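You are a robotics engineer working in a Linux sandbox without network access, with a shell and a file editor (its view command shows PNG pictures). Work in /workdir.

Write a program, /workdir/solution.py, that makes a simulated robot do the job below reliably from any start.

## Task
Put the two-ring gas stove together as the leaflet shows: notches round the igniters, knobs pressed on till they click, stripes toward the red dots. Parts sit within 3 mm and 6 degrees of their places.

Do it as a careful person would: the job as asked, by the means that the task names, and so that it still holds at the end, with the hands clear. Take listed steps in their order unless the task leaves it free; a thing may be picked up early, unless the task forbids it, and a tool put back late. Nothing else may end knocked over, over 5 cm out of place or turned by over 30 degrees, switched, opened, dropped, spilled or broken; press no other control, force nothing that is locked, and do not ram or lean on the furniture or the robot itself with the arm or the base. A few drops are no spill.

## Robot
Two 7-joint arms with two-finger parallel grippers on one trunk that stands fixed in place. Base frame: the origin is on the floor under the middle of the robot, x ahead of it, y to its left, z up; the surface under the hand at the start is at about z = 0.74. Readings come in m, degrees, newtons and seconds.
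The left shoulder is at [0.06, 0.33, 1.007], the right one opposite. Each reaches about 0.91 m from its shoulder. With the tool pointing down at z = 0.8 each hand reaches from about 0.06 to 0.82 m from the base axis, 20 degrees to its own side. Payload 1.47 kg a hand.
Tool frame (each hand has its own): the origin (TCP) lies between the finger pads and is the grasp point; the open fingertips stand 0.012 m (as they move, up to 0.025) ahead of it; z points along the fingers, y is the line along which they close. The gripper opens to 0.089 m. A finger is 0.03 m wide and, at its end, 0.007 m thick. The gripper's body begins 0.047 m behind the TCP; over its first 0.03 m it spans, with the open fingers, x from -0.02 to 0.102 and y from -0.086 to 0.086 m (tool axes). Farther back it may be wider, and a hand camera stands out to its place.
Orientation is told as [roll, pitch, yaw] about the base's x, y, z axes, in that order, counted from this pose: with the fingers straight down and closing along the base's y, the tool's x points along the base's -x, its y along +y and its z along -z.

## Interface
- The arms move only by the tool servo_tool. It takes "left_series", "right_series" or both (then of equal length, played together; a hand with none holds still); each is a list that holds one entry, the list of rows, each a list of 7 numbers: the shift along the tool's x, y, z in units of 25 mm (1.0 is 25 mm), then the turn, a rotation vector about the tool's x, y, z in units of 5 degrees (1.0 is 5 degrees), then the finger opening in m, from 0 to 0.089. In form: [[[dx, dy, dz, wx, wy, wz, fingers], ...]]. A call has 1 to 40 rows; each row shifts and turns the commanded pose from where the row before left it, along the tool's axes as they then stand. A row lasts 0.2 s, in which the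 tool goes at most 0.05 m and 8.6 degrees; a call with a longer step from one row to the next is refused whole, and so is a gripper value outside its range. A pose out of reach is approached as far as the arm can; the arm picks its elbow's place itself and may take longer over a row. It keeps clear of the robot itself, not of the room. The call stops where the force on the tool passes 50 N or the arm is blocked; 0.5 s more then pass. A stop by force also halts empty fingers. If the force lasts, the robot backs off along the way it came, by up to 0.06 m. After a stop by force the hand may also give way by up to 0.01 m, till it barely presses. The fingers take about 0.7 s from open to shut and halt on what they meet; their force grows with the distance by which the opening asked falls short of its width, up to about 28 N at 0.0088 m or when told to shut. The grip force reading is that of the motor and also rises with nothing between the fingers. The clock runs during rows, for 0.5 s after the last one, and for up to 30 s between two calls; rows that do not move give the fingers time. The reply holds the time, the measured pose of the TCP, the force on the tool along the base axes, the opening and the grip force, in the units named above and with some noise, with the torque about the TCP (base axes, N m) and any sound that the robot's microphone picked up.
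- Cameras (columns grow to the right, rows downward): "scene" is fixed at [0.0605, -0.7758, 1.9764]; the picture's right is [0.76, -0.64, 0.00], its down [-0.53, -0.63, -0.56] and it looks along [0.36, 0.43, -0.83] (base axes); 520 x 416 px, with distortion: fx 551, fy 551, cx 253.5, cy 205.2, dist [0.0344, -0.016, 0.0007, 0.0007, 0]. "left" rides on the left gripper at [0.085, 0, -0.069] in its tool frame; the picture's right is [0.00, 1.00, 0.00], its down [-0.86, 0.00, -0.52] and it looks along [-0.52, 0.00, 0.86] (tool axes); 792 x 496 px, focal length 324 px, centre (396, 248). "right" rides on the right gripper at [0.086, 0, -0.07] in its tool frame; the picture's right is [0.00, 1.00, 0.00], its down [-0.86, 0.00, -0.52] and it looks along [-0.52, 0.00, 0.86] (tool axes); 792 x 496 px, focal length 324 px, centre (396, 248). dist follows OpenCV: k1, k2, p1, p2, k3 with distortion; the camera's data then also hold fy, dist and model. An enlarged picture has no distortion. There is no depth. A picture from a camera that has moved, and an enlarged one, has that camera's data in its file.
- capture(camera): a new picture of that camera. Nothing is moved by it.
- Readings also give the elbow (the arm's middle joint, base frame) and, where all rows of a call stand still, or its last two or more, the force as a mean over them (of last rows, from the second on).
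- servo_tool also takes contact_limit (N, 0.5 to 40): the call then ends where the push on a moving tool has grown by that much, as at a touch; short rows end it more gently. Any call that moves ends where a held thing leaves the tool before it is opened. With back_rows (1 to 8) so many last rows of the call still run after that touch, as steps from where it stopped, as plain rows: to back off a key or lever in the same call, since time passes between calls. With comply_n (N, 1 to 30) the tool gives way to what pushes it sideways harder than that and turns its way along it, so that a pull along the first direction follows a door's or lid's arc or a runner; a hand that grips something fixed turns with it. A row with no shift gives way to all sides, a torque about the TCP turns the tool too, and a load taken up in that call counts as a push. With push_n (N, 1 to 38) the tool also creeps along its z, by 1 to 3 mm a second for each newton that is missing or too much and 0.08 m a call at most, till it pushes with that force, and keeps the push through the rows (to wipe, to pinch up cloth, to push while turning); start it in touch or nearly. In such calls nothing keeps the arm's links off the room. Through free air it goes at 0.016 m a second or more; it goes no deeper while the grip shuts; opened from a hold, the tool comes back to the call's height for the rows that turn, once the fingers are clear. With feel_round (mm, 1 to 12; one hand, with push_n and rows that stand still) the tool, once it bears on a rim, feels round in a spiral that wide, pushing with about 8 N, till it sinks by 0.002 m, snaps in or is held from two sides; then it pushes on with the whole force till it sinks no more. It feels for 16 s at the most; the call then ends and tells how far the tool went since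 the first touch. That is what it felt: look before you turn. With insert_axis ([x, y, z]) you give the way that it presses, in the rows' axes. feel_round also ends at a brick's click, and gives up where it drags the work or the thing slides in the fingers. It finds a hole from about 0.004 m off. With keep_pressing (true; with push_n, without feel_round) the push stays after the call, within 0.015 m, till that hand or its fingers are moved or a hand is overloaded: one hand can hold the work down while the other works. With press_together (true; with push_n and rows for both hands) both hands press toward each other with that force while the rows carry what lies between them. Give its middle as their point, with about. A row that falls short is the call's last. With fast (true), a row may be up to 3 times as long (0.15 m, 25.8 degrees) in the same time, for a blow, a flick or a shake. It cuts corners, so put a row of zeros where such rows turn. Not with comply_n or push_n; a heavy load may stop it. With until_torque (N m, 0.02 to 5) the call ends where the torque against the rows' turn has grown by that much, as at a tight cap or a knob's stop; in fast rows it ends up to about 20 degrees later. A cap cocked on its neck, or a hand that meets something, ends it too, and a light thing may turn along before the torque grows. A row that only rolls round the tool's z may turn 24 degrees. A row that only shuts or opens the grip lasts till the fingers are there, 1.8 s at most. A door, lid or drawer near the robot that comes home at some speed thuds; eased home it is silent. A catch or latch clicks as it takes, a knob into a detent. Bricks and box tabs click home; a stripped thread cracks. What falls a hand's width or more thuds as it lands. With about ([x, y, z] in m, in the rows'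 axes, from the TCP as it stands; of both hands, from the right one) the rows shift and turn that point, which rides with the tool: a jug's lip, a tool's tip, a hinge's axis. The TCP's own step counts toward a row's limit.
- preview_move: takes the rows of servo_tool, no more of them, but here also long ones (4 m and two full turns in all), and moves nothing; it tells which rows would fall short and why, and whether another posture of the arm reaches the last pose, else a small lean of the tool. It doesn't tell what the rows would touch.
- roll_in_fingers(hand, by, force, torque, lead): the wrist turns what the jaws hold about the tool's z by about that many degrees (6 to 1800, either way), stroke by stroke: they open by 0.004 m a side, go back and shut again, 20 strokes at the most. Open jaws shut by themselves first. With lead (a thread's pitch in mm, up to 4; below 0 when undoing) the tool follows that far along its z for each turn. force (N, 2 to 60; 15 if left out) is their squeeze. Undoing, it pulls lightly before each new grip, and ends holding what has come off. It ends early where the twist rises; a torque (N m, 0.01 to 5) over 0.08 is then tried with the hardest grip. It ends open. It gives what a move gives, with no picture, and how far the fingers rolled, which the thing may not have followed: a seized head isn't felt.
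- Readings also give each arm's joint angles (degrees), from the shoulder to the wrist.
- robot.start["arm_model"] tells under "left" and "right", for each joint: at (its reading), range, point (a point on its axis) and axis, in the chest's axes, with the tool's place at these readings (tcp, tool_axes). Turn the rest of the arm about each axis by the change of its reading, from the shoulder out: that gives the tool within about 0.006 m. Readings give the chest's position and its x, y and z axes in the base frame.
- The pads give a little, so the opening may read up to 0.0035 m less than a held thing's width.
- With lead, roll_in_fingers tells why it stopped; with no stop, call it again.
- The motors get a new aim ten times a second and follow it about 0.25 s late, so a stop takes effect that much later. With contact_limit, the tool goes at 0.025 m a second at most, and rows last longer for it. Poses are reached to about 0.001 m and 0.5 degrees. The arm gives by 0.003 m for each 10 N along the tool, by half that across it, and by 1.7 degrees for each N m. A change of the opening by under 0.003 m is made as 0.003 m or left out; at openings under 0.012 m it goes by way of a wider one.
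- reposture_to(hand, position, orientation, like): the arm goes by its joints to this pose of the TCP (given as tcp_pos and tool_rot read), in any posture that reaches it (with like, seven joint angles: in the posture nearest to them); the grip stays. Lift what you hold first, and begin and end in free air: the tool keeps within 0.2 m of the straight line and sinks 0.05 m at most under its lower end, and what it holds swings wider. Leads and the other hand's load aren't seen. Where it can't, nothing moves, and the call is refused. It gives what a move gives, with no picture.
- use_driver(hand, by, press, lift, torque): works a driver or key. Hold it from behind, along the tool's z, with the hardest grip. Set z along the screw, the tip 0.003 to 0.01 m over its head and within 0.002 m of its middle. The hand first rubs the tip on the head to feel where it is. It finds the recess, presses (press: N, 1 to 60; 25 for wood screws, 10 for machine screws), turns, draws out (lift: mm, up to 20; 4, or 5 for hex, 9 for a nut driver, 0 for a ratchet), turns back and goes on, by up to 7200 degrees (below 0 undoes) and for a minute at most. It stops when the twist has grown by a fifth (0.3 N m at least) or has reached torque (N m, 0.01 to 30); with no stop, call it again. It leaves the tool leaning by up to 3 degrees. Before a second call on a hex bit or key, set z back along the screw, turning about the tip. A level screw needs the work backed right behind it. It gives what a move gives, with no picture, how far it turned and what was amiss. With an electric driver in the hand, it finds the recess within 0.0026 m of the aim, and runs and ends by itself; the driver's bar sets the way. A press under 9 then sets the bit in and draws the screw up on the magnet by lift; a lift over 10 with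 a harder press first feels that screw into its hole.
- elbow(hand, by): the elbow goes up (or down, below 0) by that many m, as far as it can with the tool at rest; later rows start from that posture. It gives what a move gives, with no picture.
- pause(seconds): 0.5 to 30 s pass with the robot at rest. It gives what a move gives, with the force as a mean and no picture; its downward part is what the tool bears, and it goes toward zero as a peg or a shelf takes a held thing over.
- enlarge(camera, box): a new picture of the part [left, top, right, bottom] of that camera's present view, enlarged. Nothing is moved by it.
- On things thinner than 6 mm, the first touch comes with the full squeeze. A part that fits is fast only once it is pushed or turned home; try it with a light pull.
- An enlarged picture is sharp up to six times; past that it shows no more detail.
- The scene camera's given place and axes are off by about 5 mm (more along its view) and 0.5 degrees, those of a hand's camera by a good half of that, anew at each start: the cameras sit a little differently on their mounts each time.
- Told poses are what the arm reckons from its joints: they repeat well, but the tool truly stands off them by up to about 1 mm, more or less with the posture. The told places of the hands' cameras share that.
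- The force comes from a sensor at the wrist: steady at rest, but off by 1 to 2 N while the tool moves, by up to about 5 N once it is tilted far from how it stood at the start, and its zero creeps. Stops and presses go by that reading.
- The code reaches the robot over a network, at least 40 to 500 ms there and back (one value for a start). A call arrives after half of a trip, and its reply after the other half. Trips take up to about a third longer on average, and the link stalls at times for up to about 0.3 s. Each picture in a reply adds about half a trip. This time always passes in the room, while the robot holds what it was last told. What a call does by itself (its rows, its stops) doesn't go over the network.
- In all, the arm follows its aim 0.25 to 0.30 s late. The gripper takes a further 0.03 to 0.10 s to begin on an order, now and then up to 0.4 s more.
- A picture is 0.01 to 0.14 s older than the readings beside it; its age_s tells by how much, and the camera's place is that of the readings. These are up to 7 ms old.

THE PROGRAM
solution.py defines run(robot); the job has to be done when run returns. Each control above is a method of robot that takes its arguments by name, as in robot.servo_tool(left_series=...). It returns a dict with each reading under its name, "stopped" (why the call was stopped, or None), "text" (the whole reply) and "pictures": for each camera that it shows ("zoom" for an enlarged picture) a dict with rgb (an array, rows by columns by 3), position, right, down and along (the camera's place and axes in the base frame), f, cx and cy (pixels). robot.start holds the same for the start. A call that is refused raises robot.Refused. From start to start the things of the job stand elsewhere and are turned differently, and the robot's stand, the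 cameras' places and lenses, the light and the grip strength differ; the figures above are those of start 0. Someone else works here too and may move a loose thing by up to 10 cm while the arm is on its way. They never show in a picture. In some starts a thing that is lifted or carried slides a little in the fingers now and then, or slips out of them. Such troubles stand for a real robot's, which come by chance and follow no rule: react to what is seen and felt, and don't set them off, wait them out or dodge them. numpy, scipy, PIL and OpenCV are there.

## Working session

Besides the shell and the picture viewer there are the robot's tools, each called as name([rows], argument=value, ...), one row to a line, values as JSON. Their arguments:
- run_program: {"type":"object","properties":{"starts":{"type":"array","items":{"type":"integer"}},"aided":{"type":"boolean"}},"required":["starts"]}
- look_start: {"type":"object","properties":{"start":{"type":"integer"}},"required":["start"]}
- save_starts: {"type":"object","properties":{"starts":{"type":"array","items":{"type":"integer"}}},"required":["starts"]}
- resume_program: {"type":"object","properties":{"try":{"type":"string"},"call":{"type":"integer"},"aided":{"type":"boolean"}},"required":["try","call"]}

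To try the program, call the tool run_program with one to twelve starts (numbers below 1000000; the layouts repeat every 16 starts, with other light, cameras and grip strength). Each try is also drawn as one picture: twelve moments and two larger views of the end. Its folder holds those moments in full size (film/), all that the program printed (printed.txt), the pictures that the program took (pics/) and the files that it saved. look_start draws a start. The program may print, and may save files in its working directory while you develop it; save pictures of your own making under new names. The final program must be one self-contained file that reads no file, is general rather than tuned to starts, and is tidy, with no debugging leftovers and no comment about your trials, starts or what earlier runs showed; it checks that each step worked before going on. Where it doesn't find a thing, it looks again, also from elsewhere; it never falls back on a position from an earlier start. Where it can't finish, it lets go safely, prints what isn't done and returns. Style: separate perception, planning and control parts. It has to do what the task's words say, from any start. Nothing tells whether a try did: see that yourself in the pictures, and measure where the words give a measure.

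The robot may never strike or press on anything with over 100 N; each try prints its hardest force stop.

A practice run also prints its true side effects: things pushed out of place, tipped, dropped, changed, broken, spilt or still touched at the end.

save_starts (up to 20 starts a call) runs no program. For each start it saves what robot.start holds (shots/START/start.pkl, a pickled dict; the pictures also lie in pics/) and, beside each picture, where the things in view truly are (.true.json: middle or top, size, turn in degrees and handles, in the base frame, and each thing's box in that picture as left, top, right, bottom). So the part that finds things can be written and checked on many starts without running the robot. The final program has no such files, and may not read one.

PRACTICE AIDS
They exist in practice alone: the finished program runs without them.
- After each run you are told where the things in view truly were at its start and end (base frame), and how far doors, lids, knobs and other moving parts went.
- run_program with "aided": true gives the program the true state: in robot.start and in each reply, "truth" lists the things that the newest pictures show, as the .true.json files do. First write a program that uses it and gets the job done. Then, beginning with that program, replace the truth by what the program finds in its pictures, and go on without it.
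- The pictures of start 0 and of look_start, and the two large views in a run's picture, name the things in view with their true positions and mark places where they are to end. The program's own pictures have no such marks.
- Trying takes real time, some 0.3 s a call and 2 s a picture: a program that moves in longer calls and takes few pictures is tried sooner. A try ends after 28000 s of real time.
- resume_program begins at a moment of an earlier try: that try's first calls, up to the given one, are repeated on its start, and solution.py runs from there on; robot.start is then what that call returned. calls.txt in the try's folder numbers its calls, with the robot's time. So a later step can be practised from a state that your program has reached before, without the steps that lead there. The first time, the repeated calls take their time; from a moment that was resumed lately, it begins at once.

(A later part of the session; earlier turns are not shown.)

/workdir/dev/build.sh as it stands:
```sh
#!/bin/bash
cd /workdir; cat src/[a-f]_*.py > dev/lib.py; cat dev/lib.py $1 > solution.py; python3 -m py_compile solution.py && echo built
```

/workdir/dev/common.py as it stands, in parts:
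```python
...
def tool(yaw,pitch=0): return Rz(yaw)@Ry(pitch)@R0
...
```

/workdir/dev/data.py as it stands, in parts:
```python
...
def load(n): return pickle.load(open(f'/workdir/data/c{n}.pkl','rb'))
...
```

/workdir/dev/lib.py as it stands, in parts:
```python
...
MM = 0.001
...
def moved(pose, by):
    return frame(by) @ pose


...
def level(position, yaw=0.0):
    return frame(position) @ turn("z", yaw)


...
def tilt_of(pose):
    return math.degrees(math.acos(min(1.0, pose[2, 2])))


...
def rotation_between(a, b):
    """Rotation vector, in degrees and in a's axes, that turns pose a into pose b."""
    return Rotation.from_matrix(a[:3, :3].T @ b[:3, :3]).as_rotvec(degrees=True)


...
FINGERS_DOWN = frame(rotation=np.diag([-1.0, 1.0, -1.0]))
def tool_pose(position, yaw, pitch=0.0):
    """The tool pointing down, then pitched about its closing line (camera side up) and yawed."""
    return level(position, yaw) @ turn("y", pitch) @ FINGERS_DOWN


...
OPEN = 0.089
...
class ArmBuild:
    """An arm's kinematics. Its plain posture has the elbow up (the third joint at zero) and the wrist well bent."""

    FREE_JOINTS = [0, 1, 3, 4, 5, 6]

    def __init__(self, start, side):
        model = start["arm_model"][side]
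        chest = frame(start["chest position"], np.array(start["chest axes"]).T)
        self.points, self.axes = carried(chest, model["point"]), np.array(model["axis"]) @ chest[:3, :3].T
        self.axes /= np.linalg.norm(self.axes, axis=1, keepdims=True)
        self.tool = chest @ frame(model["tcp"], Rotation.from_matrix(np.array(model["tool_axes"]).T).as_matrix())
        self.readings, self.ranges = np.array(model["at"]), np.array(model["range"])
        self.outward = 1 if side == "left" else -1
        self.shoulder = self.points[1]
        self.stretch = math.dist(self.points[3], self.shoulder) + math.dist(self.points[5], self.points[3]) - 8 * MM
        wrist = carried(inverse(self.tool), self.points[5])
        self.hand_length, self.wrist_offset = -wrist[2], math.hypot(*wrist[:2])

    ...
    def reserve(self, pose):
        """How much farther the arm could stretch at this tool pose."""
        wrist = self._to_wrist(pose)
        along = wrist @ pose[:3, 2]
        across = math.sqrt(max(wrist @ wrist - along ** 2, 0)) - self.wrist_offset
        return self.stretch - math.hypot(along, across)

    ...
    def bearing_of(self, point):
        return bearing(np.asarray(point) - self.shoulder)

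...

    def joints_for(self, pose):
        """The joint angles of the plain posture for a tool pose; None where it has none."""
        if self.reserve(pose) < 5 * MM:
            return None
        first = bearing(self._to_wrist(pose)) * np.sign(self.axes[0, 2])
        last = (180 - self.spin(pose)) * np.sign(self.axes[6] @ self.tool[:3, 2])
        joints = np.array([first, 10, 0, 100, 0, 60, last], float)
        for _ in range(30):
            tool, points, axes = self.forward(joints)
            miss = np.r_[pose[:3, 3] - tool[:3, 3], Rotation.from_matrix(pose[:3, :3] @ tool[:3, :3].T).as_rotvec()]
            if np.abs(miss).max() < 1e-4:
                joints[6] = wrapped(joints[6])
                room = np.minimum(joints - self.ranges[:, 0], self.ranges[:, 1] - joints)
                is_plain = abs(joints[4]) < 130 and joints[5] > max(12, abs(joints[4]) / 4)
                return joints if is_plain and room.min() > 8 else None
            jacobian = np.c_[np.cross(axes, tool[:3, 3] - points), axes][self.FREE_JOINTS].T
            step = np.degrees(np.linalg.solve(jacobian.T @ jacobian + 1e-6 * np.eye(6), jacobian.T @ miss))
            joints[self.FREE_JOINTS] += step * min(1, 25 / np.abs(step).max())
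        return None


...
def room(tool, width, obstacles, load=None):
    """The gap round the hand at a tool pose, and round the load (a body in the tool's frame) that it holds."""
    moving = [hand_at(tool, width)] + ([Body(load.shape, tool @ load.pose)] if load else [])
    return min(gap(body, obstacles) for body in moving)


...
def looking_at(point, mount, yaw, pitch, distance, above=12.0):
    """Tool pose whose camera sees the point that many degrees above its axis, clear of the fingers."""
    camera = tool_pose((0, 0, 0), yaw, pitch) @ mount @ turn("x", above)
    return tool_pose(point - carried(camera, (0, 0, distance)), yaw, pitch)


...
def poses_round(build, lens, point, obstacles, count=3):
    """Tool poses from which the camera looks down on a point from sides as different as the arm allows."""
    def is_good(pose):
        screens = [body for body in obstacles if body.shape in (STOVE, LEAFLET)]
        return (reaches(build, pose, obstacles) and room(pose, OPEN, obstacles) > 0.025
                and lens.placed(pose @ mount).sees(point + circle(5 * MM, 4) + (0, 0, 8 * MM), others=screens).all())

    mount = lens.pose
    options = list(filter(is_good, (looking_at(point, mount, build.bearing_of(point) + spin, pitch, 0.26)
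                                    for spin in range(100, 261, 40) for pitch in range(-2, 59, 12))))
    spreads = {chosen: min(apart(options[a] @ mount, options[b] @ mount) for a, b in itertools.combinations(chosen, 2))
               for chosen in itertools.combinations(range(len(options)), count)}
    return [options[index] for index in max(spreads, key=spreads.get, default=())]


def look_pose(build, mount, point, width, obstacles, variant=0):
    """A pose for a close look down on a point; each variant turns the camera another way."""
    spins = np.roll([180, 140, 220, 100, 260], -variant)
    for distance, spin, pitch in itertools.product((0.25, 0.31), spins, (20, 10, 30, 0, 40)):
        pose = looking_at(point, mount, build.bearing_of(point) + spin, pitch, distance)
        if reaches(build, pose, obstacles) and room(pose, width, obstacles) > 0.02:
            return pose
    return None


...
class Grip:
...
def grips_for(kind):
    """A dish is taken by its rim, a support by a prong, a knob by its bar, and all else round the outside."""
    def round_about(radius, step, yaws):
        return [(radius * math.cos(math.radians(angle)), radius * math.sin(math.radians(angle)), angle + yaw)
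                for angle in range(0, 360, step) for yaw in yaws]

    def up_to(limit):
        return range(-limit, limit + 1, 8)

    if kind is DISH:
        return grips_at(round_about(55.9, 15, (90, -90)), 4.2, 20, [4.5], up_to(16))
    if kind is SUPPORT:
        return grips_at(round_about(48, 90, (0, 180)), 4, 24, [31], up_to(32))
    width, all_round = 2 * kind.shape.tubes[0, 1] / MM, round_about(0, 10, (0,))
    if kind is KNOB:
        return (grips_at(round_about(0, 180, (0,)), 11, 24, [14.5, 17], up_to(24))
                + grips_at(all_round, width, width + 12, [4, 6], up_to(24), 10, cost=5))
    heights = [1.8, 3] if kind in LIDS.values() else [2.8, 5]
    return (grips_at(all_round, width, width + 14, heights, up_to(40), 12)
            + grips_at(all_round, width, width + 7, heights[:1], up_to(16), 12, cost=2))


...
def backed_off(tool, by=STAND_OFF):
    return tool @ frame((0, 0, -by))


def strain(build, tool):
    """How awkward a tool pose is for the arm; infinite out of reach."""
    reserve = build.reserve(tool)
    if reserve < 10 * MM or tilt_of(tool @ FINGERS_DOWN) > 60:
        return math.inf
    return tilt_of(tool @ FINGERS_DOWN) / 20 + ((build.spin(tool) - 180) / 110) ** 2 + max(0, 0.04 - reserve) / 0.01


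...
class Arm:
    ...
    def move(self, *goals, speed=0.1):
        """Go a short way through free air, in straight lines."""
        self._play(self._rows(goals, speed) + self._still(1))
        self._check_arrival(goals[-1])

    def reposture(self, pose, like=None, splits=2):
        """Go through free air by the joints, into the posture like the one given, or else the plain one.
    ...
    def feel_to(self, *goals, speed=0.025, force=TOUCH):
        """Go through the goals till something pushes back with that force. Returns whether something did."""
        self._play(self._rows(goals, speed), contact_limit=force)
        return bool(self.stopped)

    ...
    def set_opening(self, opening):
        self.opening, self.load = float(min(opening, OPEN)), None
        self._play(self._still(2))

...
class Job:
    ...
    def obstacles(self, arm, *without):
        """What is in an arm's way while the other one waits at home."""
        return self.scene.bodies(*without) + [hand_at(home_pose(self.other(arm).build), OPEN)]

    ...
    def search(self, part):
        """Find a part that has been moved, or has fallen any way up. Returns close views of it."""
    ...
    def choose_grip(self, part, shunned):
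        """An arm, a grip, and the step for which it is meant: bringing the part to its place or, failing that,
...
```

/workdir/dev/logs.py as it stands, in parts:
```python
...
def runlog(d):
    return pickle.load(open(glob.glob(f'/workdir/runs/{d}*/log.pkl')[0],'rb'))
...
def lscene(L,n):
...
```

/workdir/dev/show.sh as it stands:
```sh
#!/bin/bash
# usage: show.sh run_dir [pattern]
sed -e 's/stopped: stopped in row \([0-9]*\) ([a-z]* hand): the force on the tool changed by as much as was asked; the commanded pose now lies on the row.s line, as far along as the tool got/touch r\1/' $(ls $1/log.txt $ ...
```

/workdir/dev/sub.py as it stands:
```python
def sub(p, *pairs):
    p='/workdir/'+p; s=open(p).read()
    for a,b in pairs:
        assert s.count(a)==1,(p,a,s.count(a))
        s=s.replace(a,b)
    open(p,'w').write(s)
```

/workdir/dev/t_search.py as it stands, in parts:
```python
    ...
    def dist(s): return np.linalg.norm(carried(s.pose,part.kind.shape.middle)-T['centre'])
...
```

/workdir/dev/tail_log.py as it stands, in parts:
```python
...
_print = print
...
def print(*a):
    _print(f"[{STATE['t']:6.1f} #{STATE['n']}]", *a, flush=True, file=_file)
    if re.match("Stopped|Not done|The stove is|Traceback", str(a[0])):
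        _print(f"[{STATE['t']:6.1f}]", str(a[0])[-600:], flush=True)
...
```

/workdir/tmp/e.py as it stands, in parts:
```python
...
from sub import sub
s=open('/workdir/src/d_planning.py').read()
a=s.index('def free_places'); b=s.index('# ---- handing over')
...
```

View /workdir/runs/037_start94/film.png

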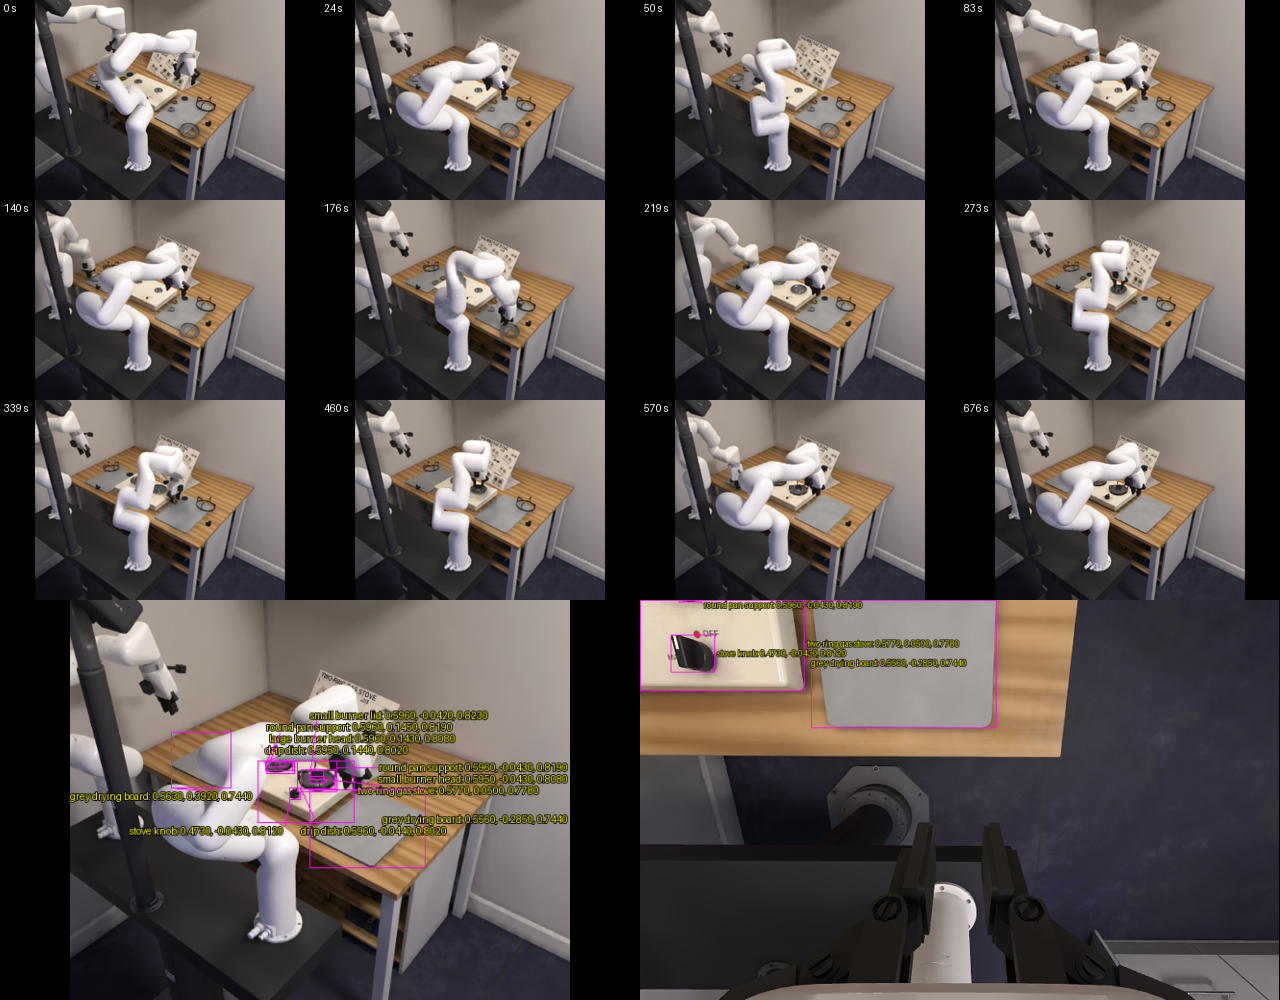

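```bash
cd /workdir && export OMP_NUM_THREADS=1 OPENBLAS_NUM_THREADS=1; W=200 dev/show.sh runs/037_start94 "confirms" | tail -6; cat dev/logs.py | head -50; cat > /tmp/t_far.py <<'EOF'
import sys; sys.path.insert(0,'/workdir/dev')
from lib import *
import pickle
np.set_printoptions(precision=3, suppress=True, linewidth=200)
r=pickle.load(open('/workdir/shots/13/start.pkl','rb'))
b=ArmBuild(r,'left')
print(b.shoulder,b.stretch,b.hand_length,b.wrist_offset, b.ranges.T)
for pitch in (0,16,32,40,48,56,64,72,80):
    for spin in (180,):
        far=[d for d in np.arange(0.6,1.1,0.005) if b.joints_for(tool_pose((b.shoulder[0]+d,0.33,0.762),spin,pitch)) is not None]
        far2=[d for d in np.arange(0.6,1.1,0.005) if b.reserve(tool_pose((b.shoulder[0]+d,0.33,0.762),spin,pitch))>0.005]
        print(pitch,spin,(max(far)+b.shoulder[0]) if far else None,(max(far2)+b.shoulder[0]) if far2 else None, b.joints_for(tool_pose((b.shoulder[0]+max(far),0.33,0.762),spin,pitch)) if far else None)
EOF
python3 /tmp/t_far.py
```

```text
[ 653.6 #380]      confirms: q 1.19 (0.5970 0.1424 0.8186 yaw -15.0 tilt 0.2) moved [ 0.08  0.29 -0.28] [ 0.01  0.05 -0.  ] 
[ 656.4 #383]      confirms: q 1.20 (0.5957 0.1444 0.7961 yaw -44.7 tilt 0.1) moved [-0.2  -0.14  0.  ] [ 0.11 -0.09  0.08] 
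[ 659.8 #386]      confirms: q 1.57 (0.4728 0.1429 0.7993 yaw -0.3 tilt 0.2) moved [-0.19  0.21  0.09] [-0.09 -0.09 -0.03] 
[ 666.1 #390]      confirms: q 1.21 (0.5970 -0.0427 0.8185 yaw 60.0 tilt 0.1) moved [ 0.22 -0.11 -0.01] [ 0.03  0.05 -0.  ] 
[ 669.7 #393]      confirms: q 1.17 (0.5968 -0.0435 0.7962 yaw 45.2 tilt 0.1) moved [-0.07  0.37  0.36] [ 0.37 -0.25  0.03] 
[ 673.8 #396]      confirms: q 1.60 (0.4740 -0.0426 0.7989 yaw -0.2 tilt 0.3) moved [0.49 0.54 0.12] [ 0.04 -0.1   0.04] 
import sys,pickle,glob; sys.path.insert(0,'/workdir/dev')
from data import *
def runlog(d):
    return pickle.load(open(glob.glob(f'/workdir/runs/{d}*/log.pkl')[0],'rb'))
def lview(e):
    p=dict(e['picture']); p['rgb']=cv2.imdecode(p['rgb'],cv2.IMREAD_UNCHANGED)
    return View(p,e['pose'],[Body(Shape(boxes=finger_boxes(e['width'])),e['tool'])])
ALLK={k.name:k for k in KINDS.values()}
def sheet(L,ns,path,cols=3,w=520,overlay=True):
    ims=[]
    for e in L['views']:
        if e['n'] in ns:
            v=lview(e); evs=[x for x in L['events'] if x['n']==e['n'] and x['kind']!='guide']
            im=draw(v,[Body(ALLK[x['kind']].shape,x['pose']) for x in evs[-1:]] if overlay else [])
            im=cv2.resize(im,(w,int(w*im.shape[0]/im.shape[1])),interpolation=cv2.INTER_AREA)
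            ims.append(text(im,f"#{e['n']} {' '.join(e['ctx'][-1:])}"))
    h=max(i.shape[0] for i in ims); ims=[np.pad(i,((0,h-i.shape[0]),(0,0),(0,0))) for i in ims]
    while len(ims)%cols: ims.append(np.zeros_like(ims[0]))
    out=np.vstack([np.hstack(ims[i:i+cols]) for i in range(0,len(ims),cols)])
    cv2.imwrite(path,out[...,::-1])
if __name__=='__main__':
    a,b=int(sys.argv[2]),int(sys.argv[3])
    sheet(runlog(sys.argv[1]),range(a,b+1),'/workdir/v.png',overlay=len(sys.argv)<5)
def lscene(L,n):
    s=[x for x in L['scenes'] if x['n']<n][-1]; sc=Scene(); sc.stove=s['stove']
    class TM: pass
    sc.table_map=TM(); sc.table_map.height,sc.table_map.front,sc.table_map.sides=s['height'],s['front'],s['sides']
    sc.table=Body(TABLE,level((s['front'],0,s['height']))); sc.walls=[Body(WALL,p) for p in s['walls']]
    sc.furnishings=[Body(BOARD if b else LEAFLET,p) for b,p in s['furnishings']]
    for p,(pose,done) in zip(sc.parts,s['parts']): p.pose,p.done,p.located=pose,done,pose is not None
    return sc
[0.06  0.33  1.007] 0.6408248484108059 0.24674159419104624 0.07592435400764862 [[-175. -116. -175.   -3. -175.  -95. -175.]
 [ 175.  118.  175.  181.  175.  178.  175.]]
0 180 0.7697680000000001 0.7697680000000001 [ 0.023 66.335  0.    47.579 -0.004 66.092  0.   ]
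16 180 0.8347680000000002 0.8347680000000002 [ 0.023 69.363  0.    47.081 -0.004 47.562 -0.001]
32 180 0.8847680000000002 0.8847680000000002 [ 0.023 73.541  0.    47.281 -0.004 27.185 -0.001]
40 180 0.8997680000000002 0.8997680000000002 [ 0.023 75.161  0.    49.206 -0.004 15.639 -0.002]
48 180 None 0.9147680000000002 None
56 180 None 0.9147680000000002 None
64 180 None 0.9147680000000002 None
72 180 None 0.9047680000000002 None
80 180 None 0.9097680000000002 None
```

```bash
cd /workdir && python3 - <<'EOF'
import json,glob,math
# farthest parts of each layout, by distance from the nearer shoulder
for s in range(16):
    f=sorted(glob.glob(f'shots/{s}/pics/*.true.json'))
    seen={}
    for g in f:
        d=json.load(open(g)); d=d if isinstance(d,list) else d.get('things',d)
        for t in d:
            seen[(t['name'],round(t['centre'][0],3))]=t
    out=[]
    for t in seen.values():
        if 'board' in t['name'] or 'gas stove' in t['name'] or 'leaflet' in t['name']: continue
        c=t['centre']; out.append((min(math.hypot(c[0]-0.06,c[1]-y) for y in (0.33,-0.33)),t['name'],c[:2]))
    out.sort(reverse=True)
    print(s,[(round(d,3),n,[round(v,2) for v in c]) for d,n,c in out[:3]])
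EOF
grep -h "look_for 3 views (0.18" runs/0[23]*/log.txt | wc -l
```

```text
0 [(0.689, 'round pan support', [0.75, 0.35]), (0.683, 'large burner lid', [0.73, 0.22]), (0.669, 'round pan support', [0.72, -0.43])]
1 [(0.82, 'large burner lid', [0.88, 0.31]), (0.683, 'small burner lid', [0.74, -0.28]), (0.661, 'round pan support', [0.71, 0.46])]
2 [(0.751, 'round pan support', [0.8, 0.45]), (0.732, 'large burner lid', [0.79, 0.27]), (0.715, 'small burner lid', [0.77, -0.26])]
3 [(0.699, 'round pan support', [0.73, -0.51]), (0.691, 'large burner lid', [0.74, 0.21]), (0.615, 'large flame ring', [0.66, 0.21])]
4 [(0.571, 'round pan support', [0.61, -0.47]), (0.56, 'small burner lid', [0.62, -0.31]), (0.517, 'large burner lid', [0.55, 0.17])]
5 [(0.756, 'large burner lid', [0.81, 0.43]), (0.648, 'round pan support', [0.71, -0.34]), (0.647, 'stove knob', [0.71, 0.33])]
6 [(0.759, 'round pan support', [0.82, -0.33]), (0.754, 'small burner lid', [0.79, -0.16]), (0.695, 'round pan support', [0.73, 0.52])]
7 [(0.779, 'round pan support', [0.83, -0.42]), (0.716, 'large burner lid', [0.77, 0.22]), (0.679, 'round pan support', [0.74, 0.36])]
8 [(0.792, 'round pan support', [0.82, 0.54]), (0.771, 'round pan support', [0.82, -0.22]), (0.722, 'large burner lid', [0.78, 0.36])]
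9 [(0.609, 'round pan support', [0.66, -0.41]), (0.578, 'round pan support', [0.62, 0.45]), (0.502, 'large flame ring', [0.56, 0.27])]
10 [(0.655, 'large burner lid', [0.71, 0.43]), (0.602, 'small burner lid', [0.65, -0.22]), (0.564, 'round pan support', [0.62, -0.39])]
11 [(0.645, 'small burner lid', [0.7, -0.31]), (0.633, 'large burner lid', [0.68, 0.21]), (0.623, 'round pan support', [0.68, 0.35])]
12 [(0.777, 'small burner lid', [0.84, -0.3]), (0.665, 'large burner lid', [0.72, 0.32]), (0.64, 'round pan support', [0.67, 0.52])]
13 [(0.794, 'large burner lid', [0.85, 0.36]), (0.729, 'round pan support', [0.78, -0.45]), (0.684, 'small burner lid', [0.74, -0.28])]
14 [(0.641, 'round pan support', [0.7, -0.36]), (0.637, 'round pan support', [0.67, 0.51]), (0.633, 'small burner lid', [0.68, -0.21])]
15 [(0.78, 'round pan support', [0.82, 0.5]), (0.755, 'small burner lid', [0.8, -0.18]), (0.695, 'round pan support', [0.75, -0.39])]
111
```

```bash
cd /workdir && python3 - <<'EOF'
import re,glob,math
seen=set()
for f in sorted(glob.glob('runs/*/log.txt')+glob.glob('runs/*/printed.txt')):
    L=open(f).read().splitlines()
    start=f.split('start')[1].split('/')[0]
    for i,l in enumerate(L):
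        if 'fingers closed to 0.0' in l or 'has been moved' in l or 'fingers closed to -0' in l:
            old=[re.search(r'\((-?[\d.]+) (-?[\d.]+) (-?[\d.]+) yaw',x) for x in L[max(0,i-6):i] if 'remeasure' in x]
            new=[re.search(r'\((-?[\d.]+) (-?[\d.]+) (-?[\d.]+) yaw',x) for x in L[i:i+8] if 'look_for' in x]
            if old and old[0] and new and new[0]:
                o=[float(v) for v in old[0].groups()]; n=[float(v) for v in new[0].groups()]
                d=math.dist(o[:2],n[:2])
                if 0.02<d<0.13 and start not in seen:
                    seen.add(start)
                    r=lambda p:min(math.hypot(p[0]-0.06,p[1]-y) for y in (0.33,-0.33))
                    print(f.split('/')[1],l.split('with the ')[1][:30].ljust(30),o[:2],n[:2],round(d,3),'reach',round(r(o),3),round(r(n),3))
EOF
```

```text
025_start58 knob of the small burner: the  [0.392, -0.2613] [0.4068, -0.3123] 0.053 reach 0.339 0.347
025_start59 knob of the small burner: the  [0.4141, -0.3958] [0.5116, -0.3807] 0.099 reach 0.36 0.454
025_start60 large burner head: the fingers [0.5545, 0.3158] [0.4998, 0.3283] 0.056 reach 0.495 0.44
026_start63 small burner head: the fingers [0.6186, -0.1678] [0.5535, -0.2241] 0.086 reach 0.582 0.505
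030_start67 knob of the large burner: the  [0.4436, 0.113] [0.4594, 0.0497] 0.065 reach 0.441 0.488
030_start68 large flame ring: the fingers  [0.5627, 0.2708] [0.6336, 0.2674] 0.071 reach 0.506 0.577
030_start71 small burner lid: the fingers  [0.4837, -0.1846] [0.4777, -0.1285] 0.056 reach 0.448 0.464
037_start88 small burner head: the fingers [0.6311, -0.1572] [0.728, -0.1529] 0.097 reach 0.597 0.691
037_start90 large flame ring: the fingers  [0.5564, 0.3212] [0.4981, 0.3839] 0.086 reach 0.496 0.441
037_start93 large burner lid: the fingers  [0.8526, 0.3635] [0.9291, 0.338] 0.081 reach 0.793 0.869
037_start96 knob of the small burner: the  [0.4387, -0.0855] [0.4584, -0.1542] 0.071 reach 0.451 0.435
```

```bash
cd /workdir && python3 dev/mkresume.py 037_start93 230; sed -n 228,233p runs/037_start93/calls.txt; cat > /tmp/t_reach.py <<'EOF'

def run(robot):
    job = Job(robot); np.set_printoptions(precision=1, suppress=True, linewidth=200)
    arm = job.arms[0]; b = arm.build
    arm.set_opening(0.069); arm.move(backed_off(arm.pose))
    for pitch, yaw in ((48, 180), (56, 180), (52, 184)):
        far = tool_pose((0.94, 0.33, 0.80), yaw, pitch)
        while b.reserve(far) < -0.012:
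            far = moved(far, (-0.001, 0, 0))
        first = backed_off(far, 0.085)
        arm.reposture(first, np.array([0, 60, 0, 75, 0, 0, 0.0]))
        _print("pitch", pitch, yaw, "at", arm.joints, "reserve", b.reserve(arm.pose) * 1e3)
        for back in (0.05, 0.025, 0.016, 0.012, 0.009, 0.006, 0.003, 0):
            goal = backed_off(far, back)
            arm.feel_to(goal)
            _print("  want reserve", round(b.reserve(goal) * 1e3, 1), "miss", (arm.pose - goal)[:3, 3] * 1e3, rotation_between(goal, arm.pose), arm.joints, arm.stopped and arm.stopped[:60])
        arm.reposture(backed_off(far, 0.085), np.array([0, 60, 0, 75, 0, 0, 0.0]))
EOF
dev/build.sh "dev/tail_log.py /tmp/resume.py /tmp/t_reach.py"
```

```text
scene at 230 [6, 7, 8, 9, 10, 11]
228 365.9 s servo_tool
229 367.6 s servo_tool
230 369.4 s servo_tool
231 370.8 s servo_tool
232 372.7 s servo_tool
233 374.0 s reposture_to
built
```

resume_program(try="037_start93", call=230)

```text
start 93: the program ran to its end; ended at 416 s after 32 calls; force stops 0; side effects: none; picture: runs/038_start93/film.png
truly, at the start (base frame, m): two-ring gas stove middle [0.627, 0.0, 0.778], turned -90.0 degrees; drip dish middle [0.513, 0.448, 0.755], turned 20.0 degrees; large burner head middle [0.553, 0.275, 0.757], turned -127.0 degrees; large flame ring middle [0.632, 0.301, 0.754], turned 96.0 degrees; large burner lid middle [0.853, 0.364, 0.744], turned 109.0 degrees; round pan support middle [0.713, 0.485, 0.769], turned 158.0 degrees; drip dish middle [0.516, -0.457, 0.755], turned 32.0 degrees; small burner head middle [0.599, -0.27, 0.757], turned 106.0 degrees; small flame ring middle [0.664, -0.274, 0.754], turned -92.0 degrees; small burner lid middle [0.741, -0.277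, 0.753], turned -92.0 degrees; round pan support middle [0.78, -0.445, 0.769], turned -74.0 degrees; stove knob middle [0.444, 0.147, 0.753], turned -159.0 degrees; stove knob middle [0.638, -0.426, 0.762], turned -71.0 degrees; grey drying board middle [0.613, -0.35, 0.744], turned -92.0 degrees
truly, at the end (base frame, m): two-ring gas stove middle [0.627, 0.0, 0.778], turned -90.0 degrees; drip dish middle [0.645, 0.093, 0.802], turned -26.0 degrees; large burner head middle [0.646, 0.093, 0.808], turned -90.0 degrees; large flame ring middle [0.646, 0.093, 0.817], turned 80.0 degrees; large burner lid middle [0.93, 0.338, 0.744], turned 104.0 degrees; round pan support middle [0.713, 0.485, 0.769], turned 158.0 degrees; drip dish middle [0.646, -0.092, 0.802], turned 76.0 degrees; small burner head middle [0.646, -0.093, 0.808], turned -91.0 degrees; small flame ring middle [0.646, -0.092, 0.817], turned -76.0 degrees; small burner lid middle [0.741, -0.277, 0.753], turned -92.0 degrees; round pan support middle [0.78, -0.445, 0.769], turned -74.0 degrees; stove knob middle [0.444, 0.147, 0.753], turned -159.0 degrees; stove knob middle [0.638, -0.426, 0.762], turned -71.0 degrees; grey drying board middle [0.59, 0.352, 0.744], turned -92.0 degrees; stove leaflet middle [0.97, -0.051, 0.873], turned -78.0 degrees; grey drying board middle [0.613, -0.35, 0.744], turned -92.0 degrees
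2] [-0.6 64.5  0.5 62.4 -3.8  5.1  3. ] None
  want reserve 9.2 miss [0.4 0.5 0.2] [-0.1 -0.1 -0.2] [-1.  72.9  1.6 49.3 -3.5  9.9  2.1] None
  want reserve 1.7 miss [-0.2 -0.3 -0.8] [ 0.  -0.1 -0.2] [-0.8 76.8  1.7 43.1 -3.4 12.2  2. ] None
  want reserve -1.6 miss [-0.5  0.   1.1] [-0.1  0.   0.5] [-0.9 78.6  2.  40.  -3.5 13.4  1.1] None
  want reserve -4.1 miss [-0.1 -0.1  0.1] [-0.1  0.4 -0.3] [-0.8 80.6  1.9 36.9 -3.2 14.   1.7] None
  want reserve -6.6 miss [ 0.5  0.4 -0.7] [-0.1 -0.1 -0.2] [-0.7 84.8  2.1 29.3 -3.1 18.   1.2] None
  want reserve -9.1 miss [-0.9  0.4  0.4] [0.3 0.  0.2] [-0.3 88.6  1.4 22.4 -2.9 21.   1.2] None
  want reserve -11.6 miss [-3.1  0.4  2.2] [0.3 0.  0.2] [-0.3 88.6  1.5 22.4 -2.9 21.   1.2] None
pitch 56 180 at [  0.   56.9  -0.6  80.6  -2.1 -13.5   2.5] reserve 71.76092433953174
  want reserve 40.1 miss [-0.  -0.2  1.3] [0.2 0.1 0.1] [ 0.4 65.4 -1.1 67.7 -1.8 -9.2  2.4] None
  want reserve 17.2 miss [-0.8 -0.6  0.1] [-0.2 -0.1  0.4] [-0.4 73.   0.4 55.6 -2.5 -4.5  1.6] None
  want reserve 8.9 miss [0.3 0.5 0.4] [ 0.  -0.1 -0.3] [-0.4 76.8  0.3 49.2 -2.1 -1.9  1.9] None
  want reserve 5.2 miss [ 0.2  0.1 -0.1] [ 0.  -0.1 -0.3] [-0.3 78.7  0.4 45.9 -2.  -0.6  1.9] None
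  want reserve 2.5 miss [ 0.2  0.3 -0.9] [-0.1  0.   0.4] [-0.6 80.3  1.  43.4 -2.4  0.3  1. ] None
  want reserve -0.3 miss [-0.1 -0.4 -0.6] [0.1 0.2 0.1] [-0.2 81.9  0.1 40.8 -2.   1.1  1.8] None
  want reserve -3.1 miss [0.2 0.6 1.4] [-0.1 -0.2 -0.3] [-0.5 83.5  1.  37.4 -2.   3.3  1.3] None
  want reserve -5.9 miss [ 0.5 -1.1  1.8] [0.1 0.5 0.1] [-0.1 86.3  0.3 32.8 -2.   4.4  1.6] None
pitch 52 184 at [ 6.6 56.4 -8.3 78.2  2.9 -5.9  6.2] reserve 65.53807761803864
  want reserve 35.1 miss [ 0.9 -0.7  1.4] [-0.2  0.   0.1] [ 5.5 65.2 -8.2 64.8  2.9 -1.4  6.6] None
  want reserve 13.4 miss [-0.  -0.  -0.5] [ 0.2 -0.1 -0.2] [ 4.9 73.2 -9.1 52.5  3.2  3.   7.7] None
  want reserve 5.5 miss [ 0.1 -0.1  0.1] [-0.1 -0.1  0.1] [ 4.  76.7 -8.3 46.6  3.   5.3  7. ] None
  want reserve 2.0 miss [-0.5 -0.3 -0.4] [ 0.1  0.1 -0.2] [ 4.1 78.5 -8.9 43.9  3.1  6.1  7.8] None
  want reserve -0.6 miss [0.1 0.1 0.4] [ 0.1  0.1 -0.2] [ 3.7 80.4 -8.8 40.4  3.1  7.7  7.8] None
  want reserve -3.3 miss [-0.1  0.4  0.6] [-0.3  0.1  0.2] [ 3.  82.  -7.9 37.7  2.9  8.7  6.8] None
  want reserve -5.9 miss [ 0.4 -0.4  0.4] [ 0.2 -0.3 -0.1] [ 2.9 85.7 -9.  30.6  2.8 12.5  8.2] None
  want reserve -8.6 miss [-0.5 -0.1 -1. ] [-0.3  0.1  0.1] [ 1.9 91.1 -8.6 21.3  3.  15.8  7.5] None
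```

```bash
cd /workdir && export OMP_NUM_THREADS=1 OPENBLAS_NUM_THREADS=1; cp dev/lib.py /tmp/lib_old.py; python3 - <<'EOF'
import sys; sys.path.insert(0,'dev')
from sub import sub
sub('src/d_planning.py',
 ('''    """An arm's kinematics. Its plain posture has the elbow up (the third joint at zero) and the wrist well bent."""

    FREE_JOINTS = [0, 1, 3, 4, 5, 6]
''','''    """An arm's kinematics. Its plain posture has the elbow up (the third joint at zero) and the wrist well bent,
    or else the forearm unrolled (the fifth joint at zero) and the elbow nearly up."""

    LEAST_RESERVE = 5 * MM
'''),
 ("math.dist(self.points[5], self.points[3]) - 8 * MM","math.dist(self.points[5], self.points[3])"),
 ('''    def joints_for(self, pose):
        """The joint angles of the plain posture for a tool pose; None where it has none."""
        if self.reserve(pose) < 5 * MM:
            return None
        first =''','''    def _solve(self, pose, held):
        """Joint angles well within their ranges for a tool pose, with one joint held at zero; else None."""
        first ='''),
 ('''        joints = np.array([first, 10, 0, 100, 0, 60, last], float)
''','''        joints, free = np.array([first, 10, 0, 100, 0, 60, last], float), np.arange(7) != held
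'''),
 ('''                is_plain = abs(joints[4]) < 130 and joints[5] > max(12, abs(joints[4]) / 4)
                return joints if is_plain and room.min() > 8 else None
''','''                return joints if room.min() > 8 else None
'''),
 ("axes][self.FREE_JOINTS].T","axes][free].T"),
 ('''            joints[self.FREE_JOINTS] += step * min(1, 25 / np.abs(step).max())
        return None
''','''            joints[free] += step * min(1, 25 / np.abs(step).max())
        return None

    def joints_for(self, pose):
        """The joint angles of the plain posture for a tool pose; None where it has none."""
        if self.reserve(pose) < self.LEAST_RESERVE:
            return None
        joints = self._solve(pose, held=2)
        if joints is not None and abs(joints[4]) < 130 and joints[5] > max(12, abs(joints[4]) / 4):
            return joints
        joints = self._solve(pose, held=4)
        return joints if joints is not None and abs(joints[2]) < 20 and joints[5] > -25 else None
'''),
 ("if reserve < 10 * MM or tilt_of","if reserve < build.LEAST_RESERVE or tilt_of"),
 ("max(0, 0.04 - reserve) / 0.01","max(0, 0.05 - reserve) / 0.01"),
 ("heights, up_to(40), 12)","heights, up_to(56), 12)"),
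 ("[31], up_to(32))","[31], up_to(48))"),
 ('''    mount = lens.pose
    options = list(filter(is_good, (looking_at(point, mount, build.bearing_of(point) + spin, pitch, 0.26)
                                    for spin in range(100, 261, 40) for pitch in range(-2, 59, 12))))
    spreads =''','''    mount = lens.pose
    for distance in (0.26, 0.33, 0.4):
        options = list(filter(is_good, (looking_at(point, mount, build.bearing_of(point) + spin, pitch, distance)
                                        for spin in range(100, 261, 40) for pitch in range(-2, 59, 12))))
        if len(options) >= count:
            break
    spreads ='''),
 ("itertools.product((0.25, 0.31), spins, (20, 10, 30, 0, 40))","itertools.product((0.25, 0.31), spins, (20, 10, 30, 0, 40, 50))"),
)
EOF
dev/build.sh; cat > /tmp/t_far2.py <<'EOF'
import sys,time; sys.path.insert(0,'/workdir/dev')
from logs import *
import lib
L=runlog('037_start93'); r=pickle.load(open('/workdir/shots/13/start.pkl','rb'))
class R: start=r; Refused=Exception
r.setdefault('stopped',None); r.setdefault('text','')
job=Job(R()); job.scene=sc=lscene(L,231)
for p in sc.parts:
    if not p.done: p.located=False
for idx,yaws in ((6,(0,)),(7,(0,)),(8,(0,20,45))):
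    part=sc.parts[idx]; side=1 if part.burner=='large' else -1
    for yaw in yaws:
      for bear in (0,3,12):
        out=[]
        for rr in (0.82,0.84,0.86,0.87,0.88,0.89,0.90):
            part.pose=level((0.06+rr*math.cos(math.radians(bear)),side*(0.33+rr*math.sin(math.radians(bear))),0.7403),yaw+bear); part.located=True
            arm=job.arms[side<0]; t=time.time()
            nv=len(poses_round(arm.build,arm.lens,part.pose[:3,3],job.obstacles(arm))); lp=look_pose(arm.build,arm.mount,part.pose[:3,3],OPEN,job.obstacles(arm)) is not None
            try:
                a,g,s=job.choose_grip(part,[]); tool=part.pose@g.tool
                out.append(f"{rr}:{nv}{'L' if lp else '-'} {s.__name__[:3]} p{tilt_of(tool@FINGERS_DOWN):.0f} r{a.build.reserve(tool)*1e3:.0f} {time.time()-t:.0f}s")
            except Setback as e: out.append(f"{rr}:{nv}{'L' if lp else '-'} NO {time.time()-t:.0f}s")
        print(part,yaw,bear,' | '.join(out),flush=True)
    part.located=False
EOF
python3 /tmp/t_far2.py
```

```text
built
large burner lid 0 0 0.82:3L ins p40 r42 6s | 0.84:3L ins p40 r23 6s | 0.86:3L ins p48 r17 4s | 0.87:3L ins p48 r8 3s | 0.88:3L ins p56 r6 1s | 0.89:3L NO 1s | 0.9:3L NO 1s
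large burner lid 0 3 0.82:3L ins p40 r42 6s | 0.84:3L ins p40 r23 7s | 0.86:3L ins p48 r17 4s | 0.87:3L ins p48 r8 3s | 0.88:3L ins p56 r6 1s | 0.89:3L NO 1s | 0.9:3L NO 1s
large burner lid 0 12 0.82:3L ins p40 r42 5s | 0.84:3L ins p40 r23 5s | 0.86:3L ins p48 r17 3s | 0.87:3L ins p48 r8 2s | 0.88:3L ins p56 r6 1s | 0.89:3L NO 1s | 0.9:3L NO 0s
small burner lid 0 0 0.82:3L ins p40 r42 1s | 0.84:3L ins p40 r22 2s | 0.86:3L ins p48 r12 3s | 0.87:3L ins p48 r8 2s | 0.88:3L NO 2s | 0.89:3L NO 1s | 0.9:3L NO 1s
small burner lid 0 3 0.82:3L ins p40 r43 1s | 0.84:3L ins p40 r24 2s | 0.86:3L ins p48 r19 1s | 0.87:3L ins p48 r9 1s | 0.88:3L ins p56 r7 1s | 0.89:3L NO 1s | 0.9:3L NO 0s
small burner lid 0 12 0.82:3L ins p40 r43 1s | 0.84:3L ins p40 r24 1s | 0.86:3L ins p48 r19 1s | 0.87:3L ins p48 r9 1s | 0.88:3L ins p56 r7 2s | 0.89:3L NO 0s | 0.9:3L NO 0s
pan support of the large burner 0 0 0.82:3L ins p24 r56 0s | 0.84:3L ins p24 r36 0s | 0.86:3L ins p32 r44 0s | 0.87:3L ins p32 r34 0s | 0.88:3L ins p40 r45 0s | 0.89:3L ins p40 r35 0s | 0.9:3L ins p48 r41 0s
pan support of the large burner 0 3 0.82:3L ins p24 r56 0s | 0.84:3L ins p24 r36 0s | 0.86:3L ins p32 r44 0s | 0.87:3L ins p32 r34 0s | 0.88:3L ins p40 r45 0s | 0.89:3L ins p40 r35 0s | 0.9:3L ins p48 r41 0s
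pan support of the large burner 0 12 0.82:3L ins p24 r56 0s | 0.84:3L ins p24 r36 0s | 0.86:3L ins p32 r44 0s | 0.87:3L ins p32 r34 0s | 0.88:3L ins p40 r45 0s | 0.89:3L ins p40 r35 0s | 0.9:3L ins p48 r41 0s
pan support of the large burner 20 0 0.82:3L ins p24 r46 0s | 0.84:3L ins p32 r51 0s | 0.86:3L ins p32 r31 0s | 0.87:3L ins p40 r42 0s | 0.88:3L ins p40 r32 0s | 0.89:3L ins p48 r38 0s | 0.9:3L ins p48 r28 0s
pan support of the large burner 20 3 0.82:3L ins p24 r46 0s | 0.84:3L ins p32 r51 0s | 0.86:3L ins p32 r31 0s | 0.87:3L ins p40 r42 0s | 0.88:3L ins p40 r32 0s | 0.89:3L ins p48 r38 0s | 0.9:3L ins p48 r28 0s
pan support of the large burner 20 12 0.82:3L ins p24 r46 0s | 0.84:3L ins p32 r51 0s | 0.86:3L ins p32 r31 0s | 0.87:3L ins p40 r42 0s | 0.88:3L ins p40 r32 0s | 0.89:3L ins p48 r38 0s | 0.9:3L ins p48 r28 0s
pan support of the large burner 45 0 0.82:3L ins p32 r23 0s | 0.84:3L ins p40 r18 0s | 0.86:3L ins p48 r10 0s | 0.87:3L NO 0s | 0.88:3L NO 0s | 0.89:3L NO 0s | 0.9:3L NO 0s
pan support of the large burner 45 3 0.82:3L ins p32 r23 0s | 0.84:3L ins p40 r18 0s | 0.86:3L ins p48 r10 0s | 0.87:3L NO 0s | 0.88:3L NO 0s | 0.89:3L NO 0s | 0.9:3L NO 0s
pan support of the large burner 45 12 0.82:3L ins p32 r23 0s | 0.84:3L ins p40 r18 0s | 0.86:3L ins p48 r10 0s | 0.87:3L NO 0s | 0.88:3L NO 0s | 0.89:3L NO 0s | 0.9:3L NO 0s
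```

```bash
cd /workdir && dev/build.sh "dev/tail_log.py /tmp/resume.py"
```

```text
built
```

resume_program(try="037_start93", call=230)

```text
start 93: the program ran to its end; ended at 685 s after 199 calls; force stops 0; side effects: none; picture: runs/039_start93/film.png
truly, at the start (base frame, m): two-ring gas stove middle [0.627, 0.0, 0.778], turned -90.0 degrees; drip dish middle [0.513, 0.448, 0.755], turned 20.0 degrees; large burner head middle [0.553, 0.275, 0.757], turned -127.0 degrees; large flame ring middle [0.632, 0.301, 0.754], turned 96.0 degrees; large burner lid middle [0.853, 0.364, 0.744], turned 109.0 degrees; round pan support middle [0.713, 0.485, 0.769], turned 158.0 degrees; drip dish middle [0.516, -0.457, 0.755], turned 32.0 degrees; small burner head middle [0.599, -0.27, 0.757], turned 106.0 degrees; small flame ring middle [0.664, -0.274, 0.754], turned -92.0 degrees; small burner lid middle [0.741, -0.277, 0.753], turned -92.0 degrees; round pan support middle [0.78, -0.445, 0.769], turned -74.0 degrees; stove knob middle [0.444, 0.147, 0.753], turned -159.0 degrees; stove knob middle [0.638, -0.426, 0.762], turned -71.0 degrees; grey drying board middle [0.613, -0.35, 0.744], turned -92.0 degrees
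truly, at the end (base frame, m): two-ring gas stove middle [0.627, 0.0, 0.778], turned -90.0 degrees; drip dish middle [0.645, 0.093, 0.802], turned -26.0 degrees; large burner head middle [0.646, 0.093, 0.808], turned -90.0 degrees; large flame ring middle [0.646, 0.093, 0.817], turned 80.0 degrees; large burner lid middle [0.646, 0.093, 0.823], turned 119.0 degrees; round pan support middle [0.645, 0.093, 0.819], turned 90.0 degrees; drip dish middle [0.646, -0.092, 0.802], turned 76.0 degrees; small burner head middle [0.646, -0.093, 0.808], turned -91.0 degrees; small burner lid middle [0.646, -0.091, 0.823], turned -92.0 degrees; round pan support middle [0.646, -0.092, 0.819], turned 0.0 degrees; stove knob middle [0.523, 0.093, 0.812], turned -90.0 degrees; stove knob middle [0.523, -0.093, 0.812], turned -90.0 degrees; grey drying board middle [0.59, 0.352, 0.744], turned -92.0 degrees; grey drying board middle [0.613, -0.35, 0.744], turned -92.0 degrees
[ 685.2] The stove is together.
```

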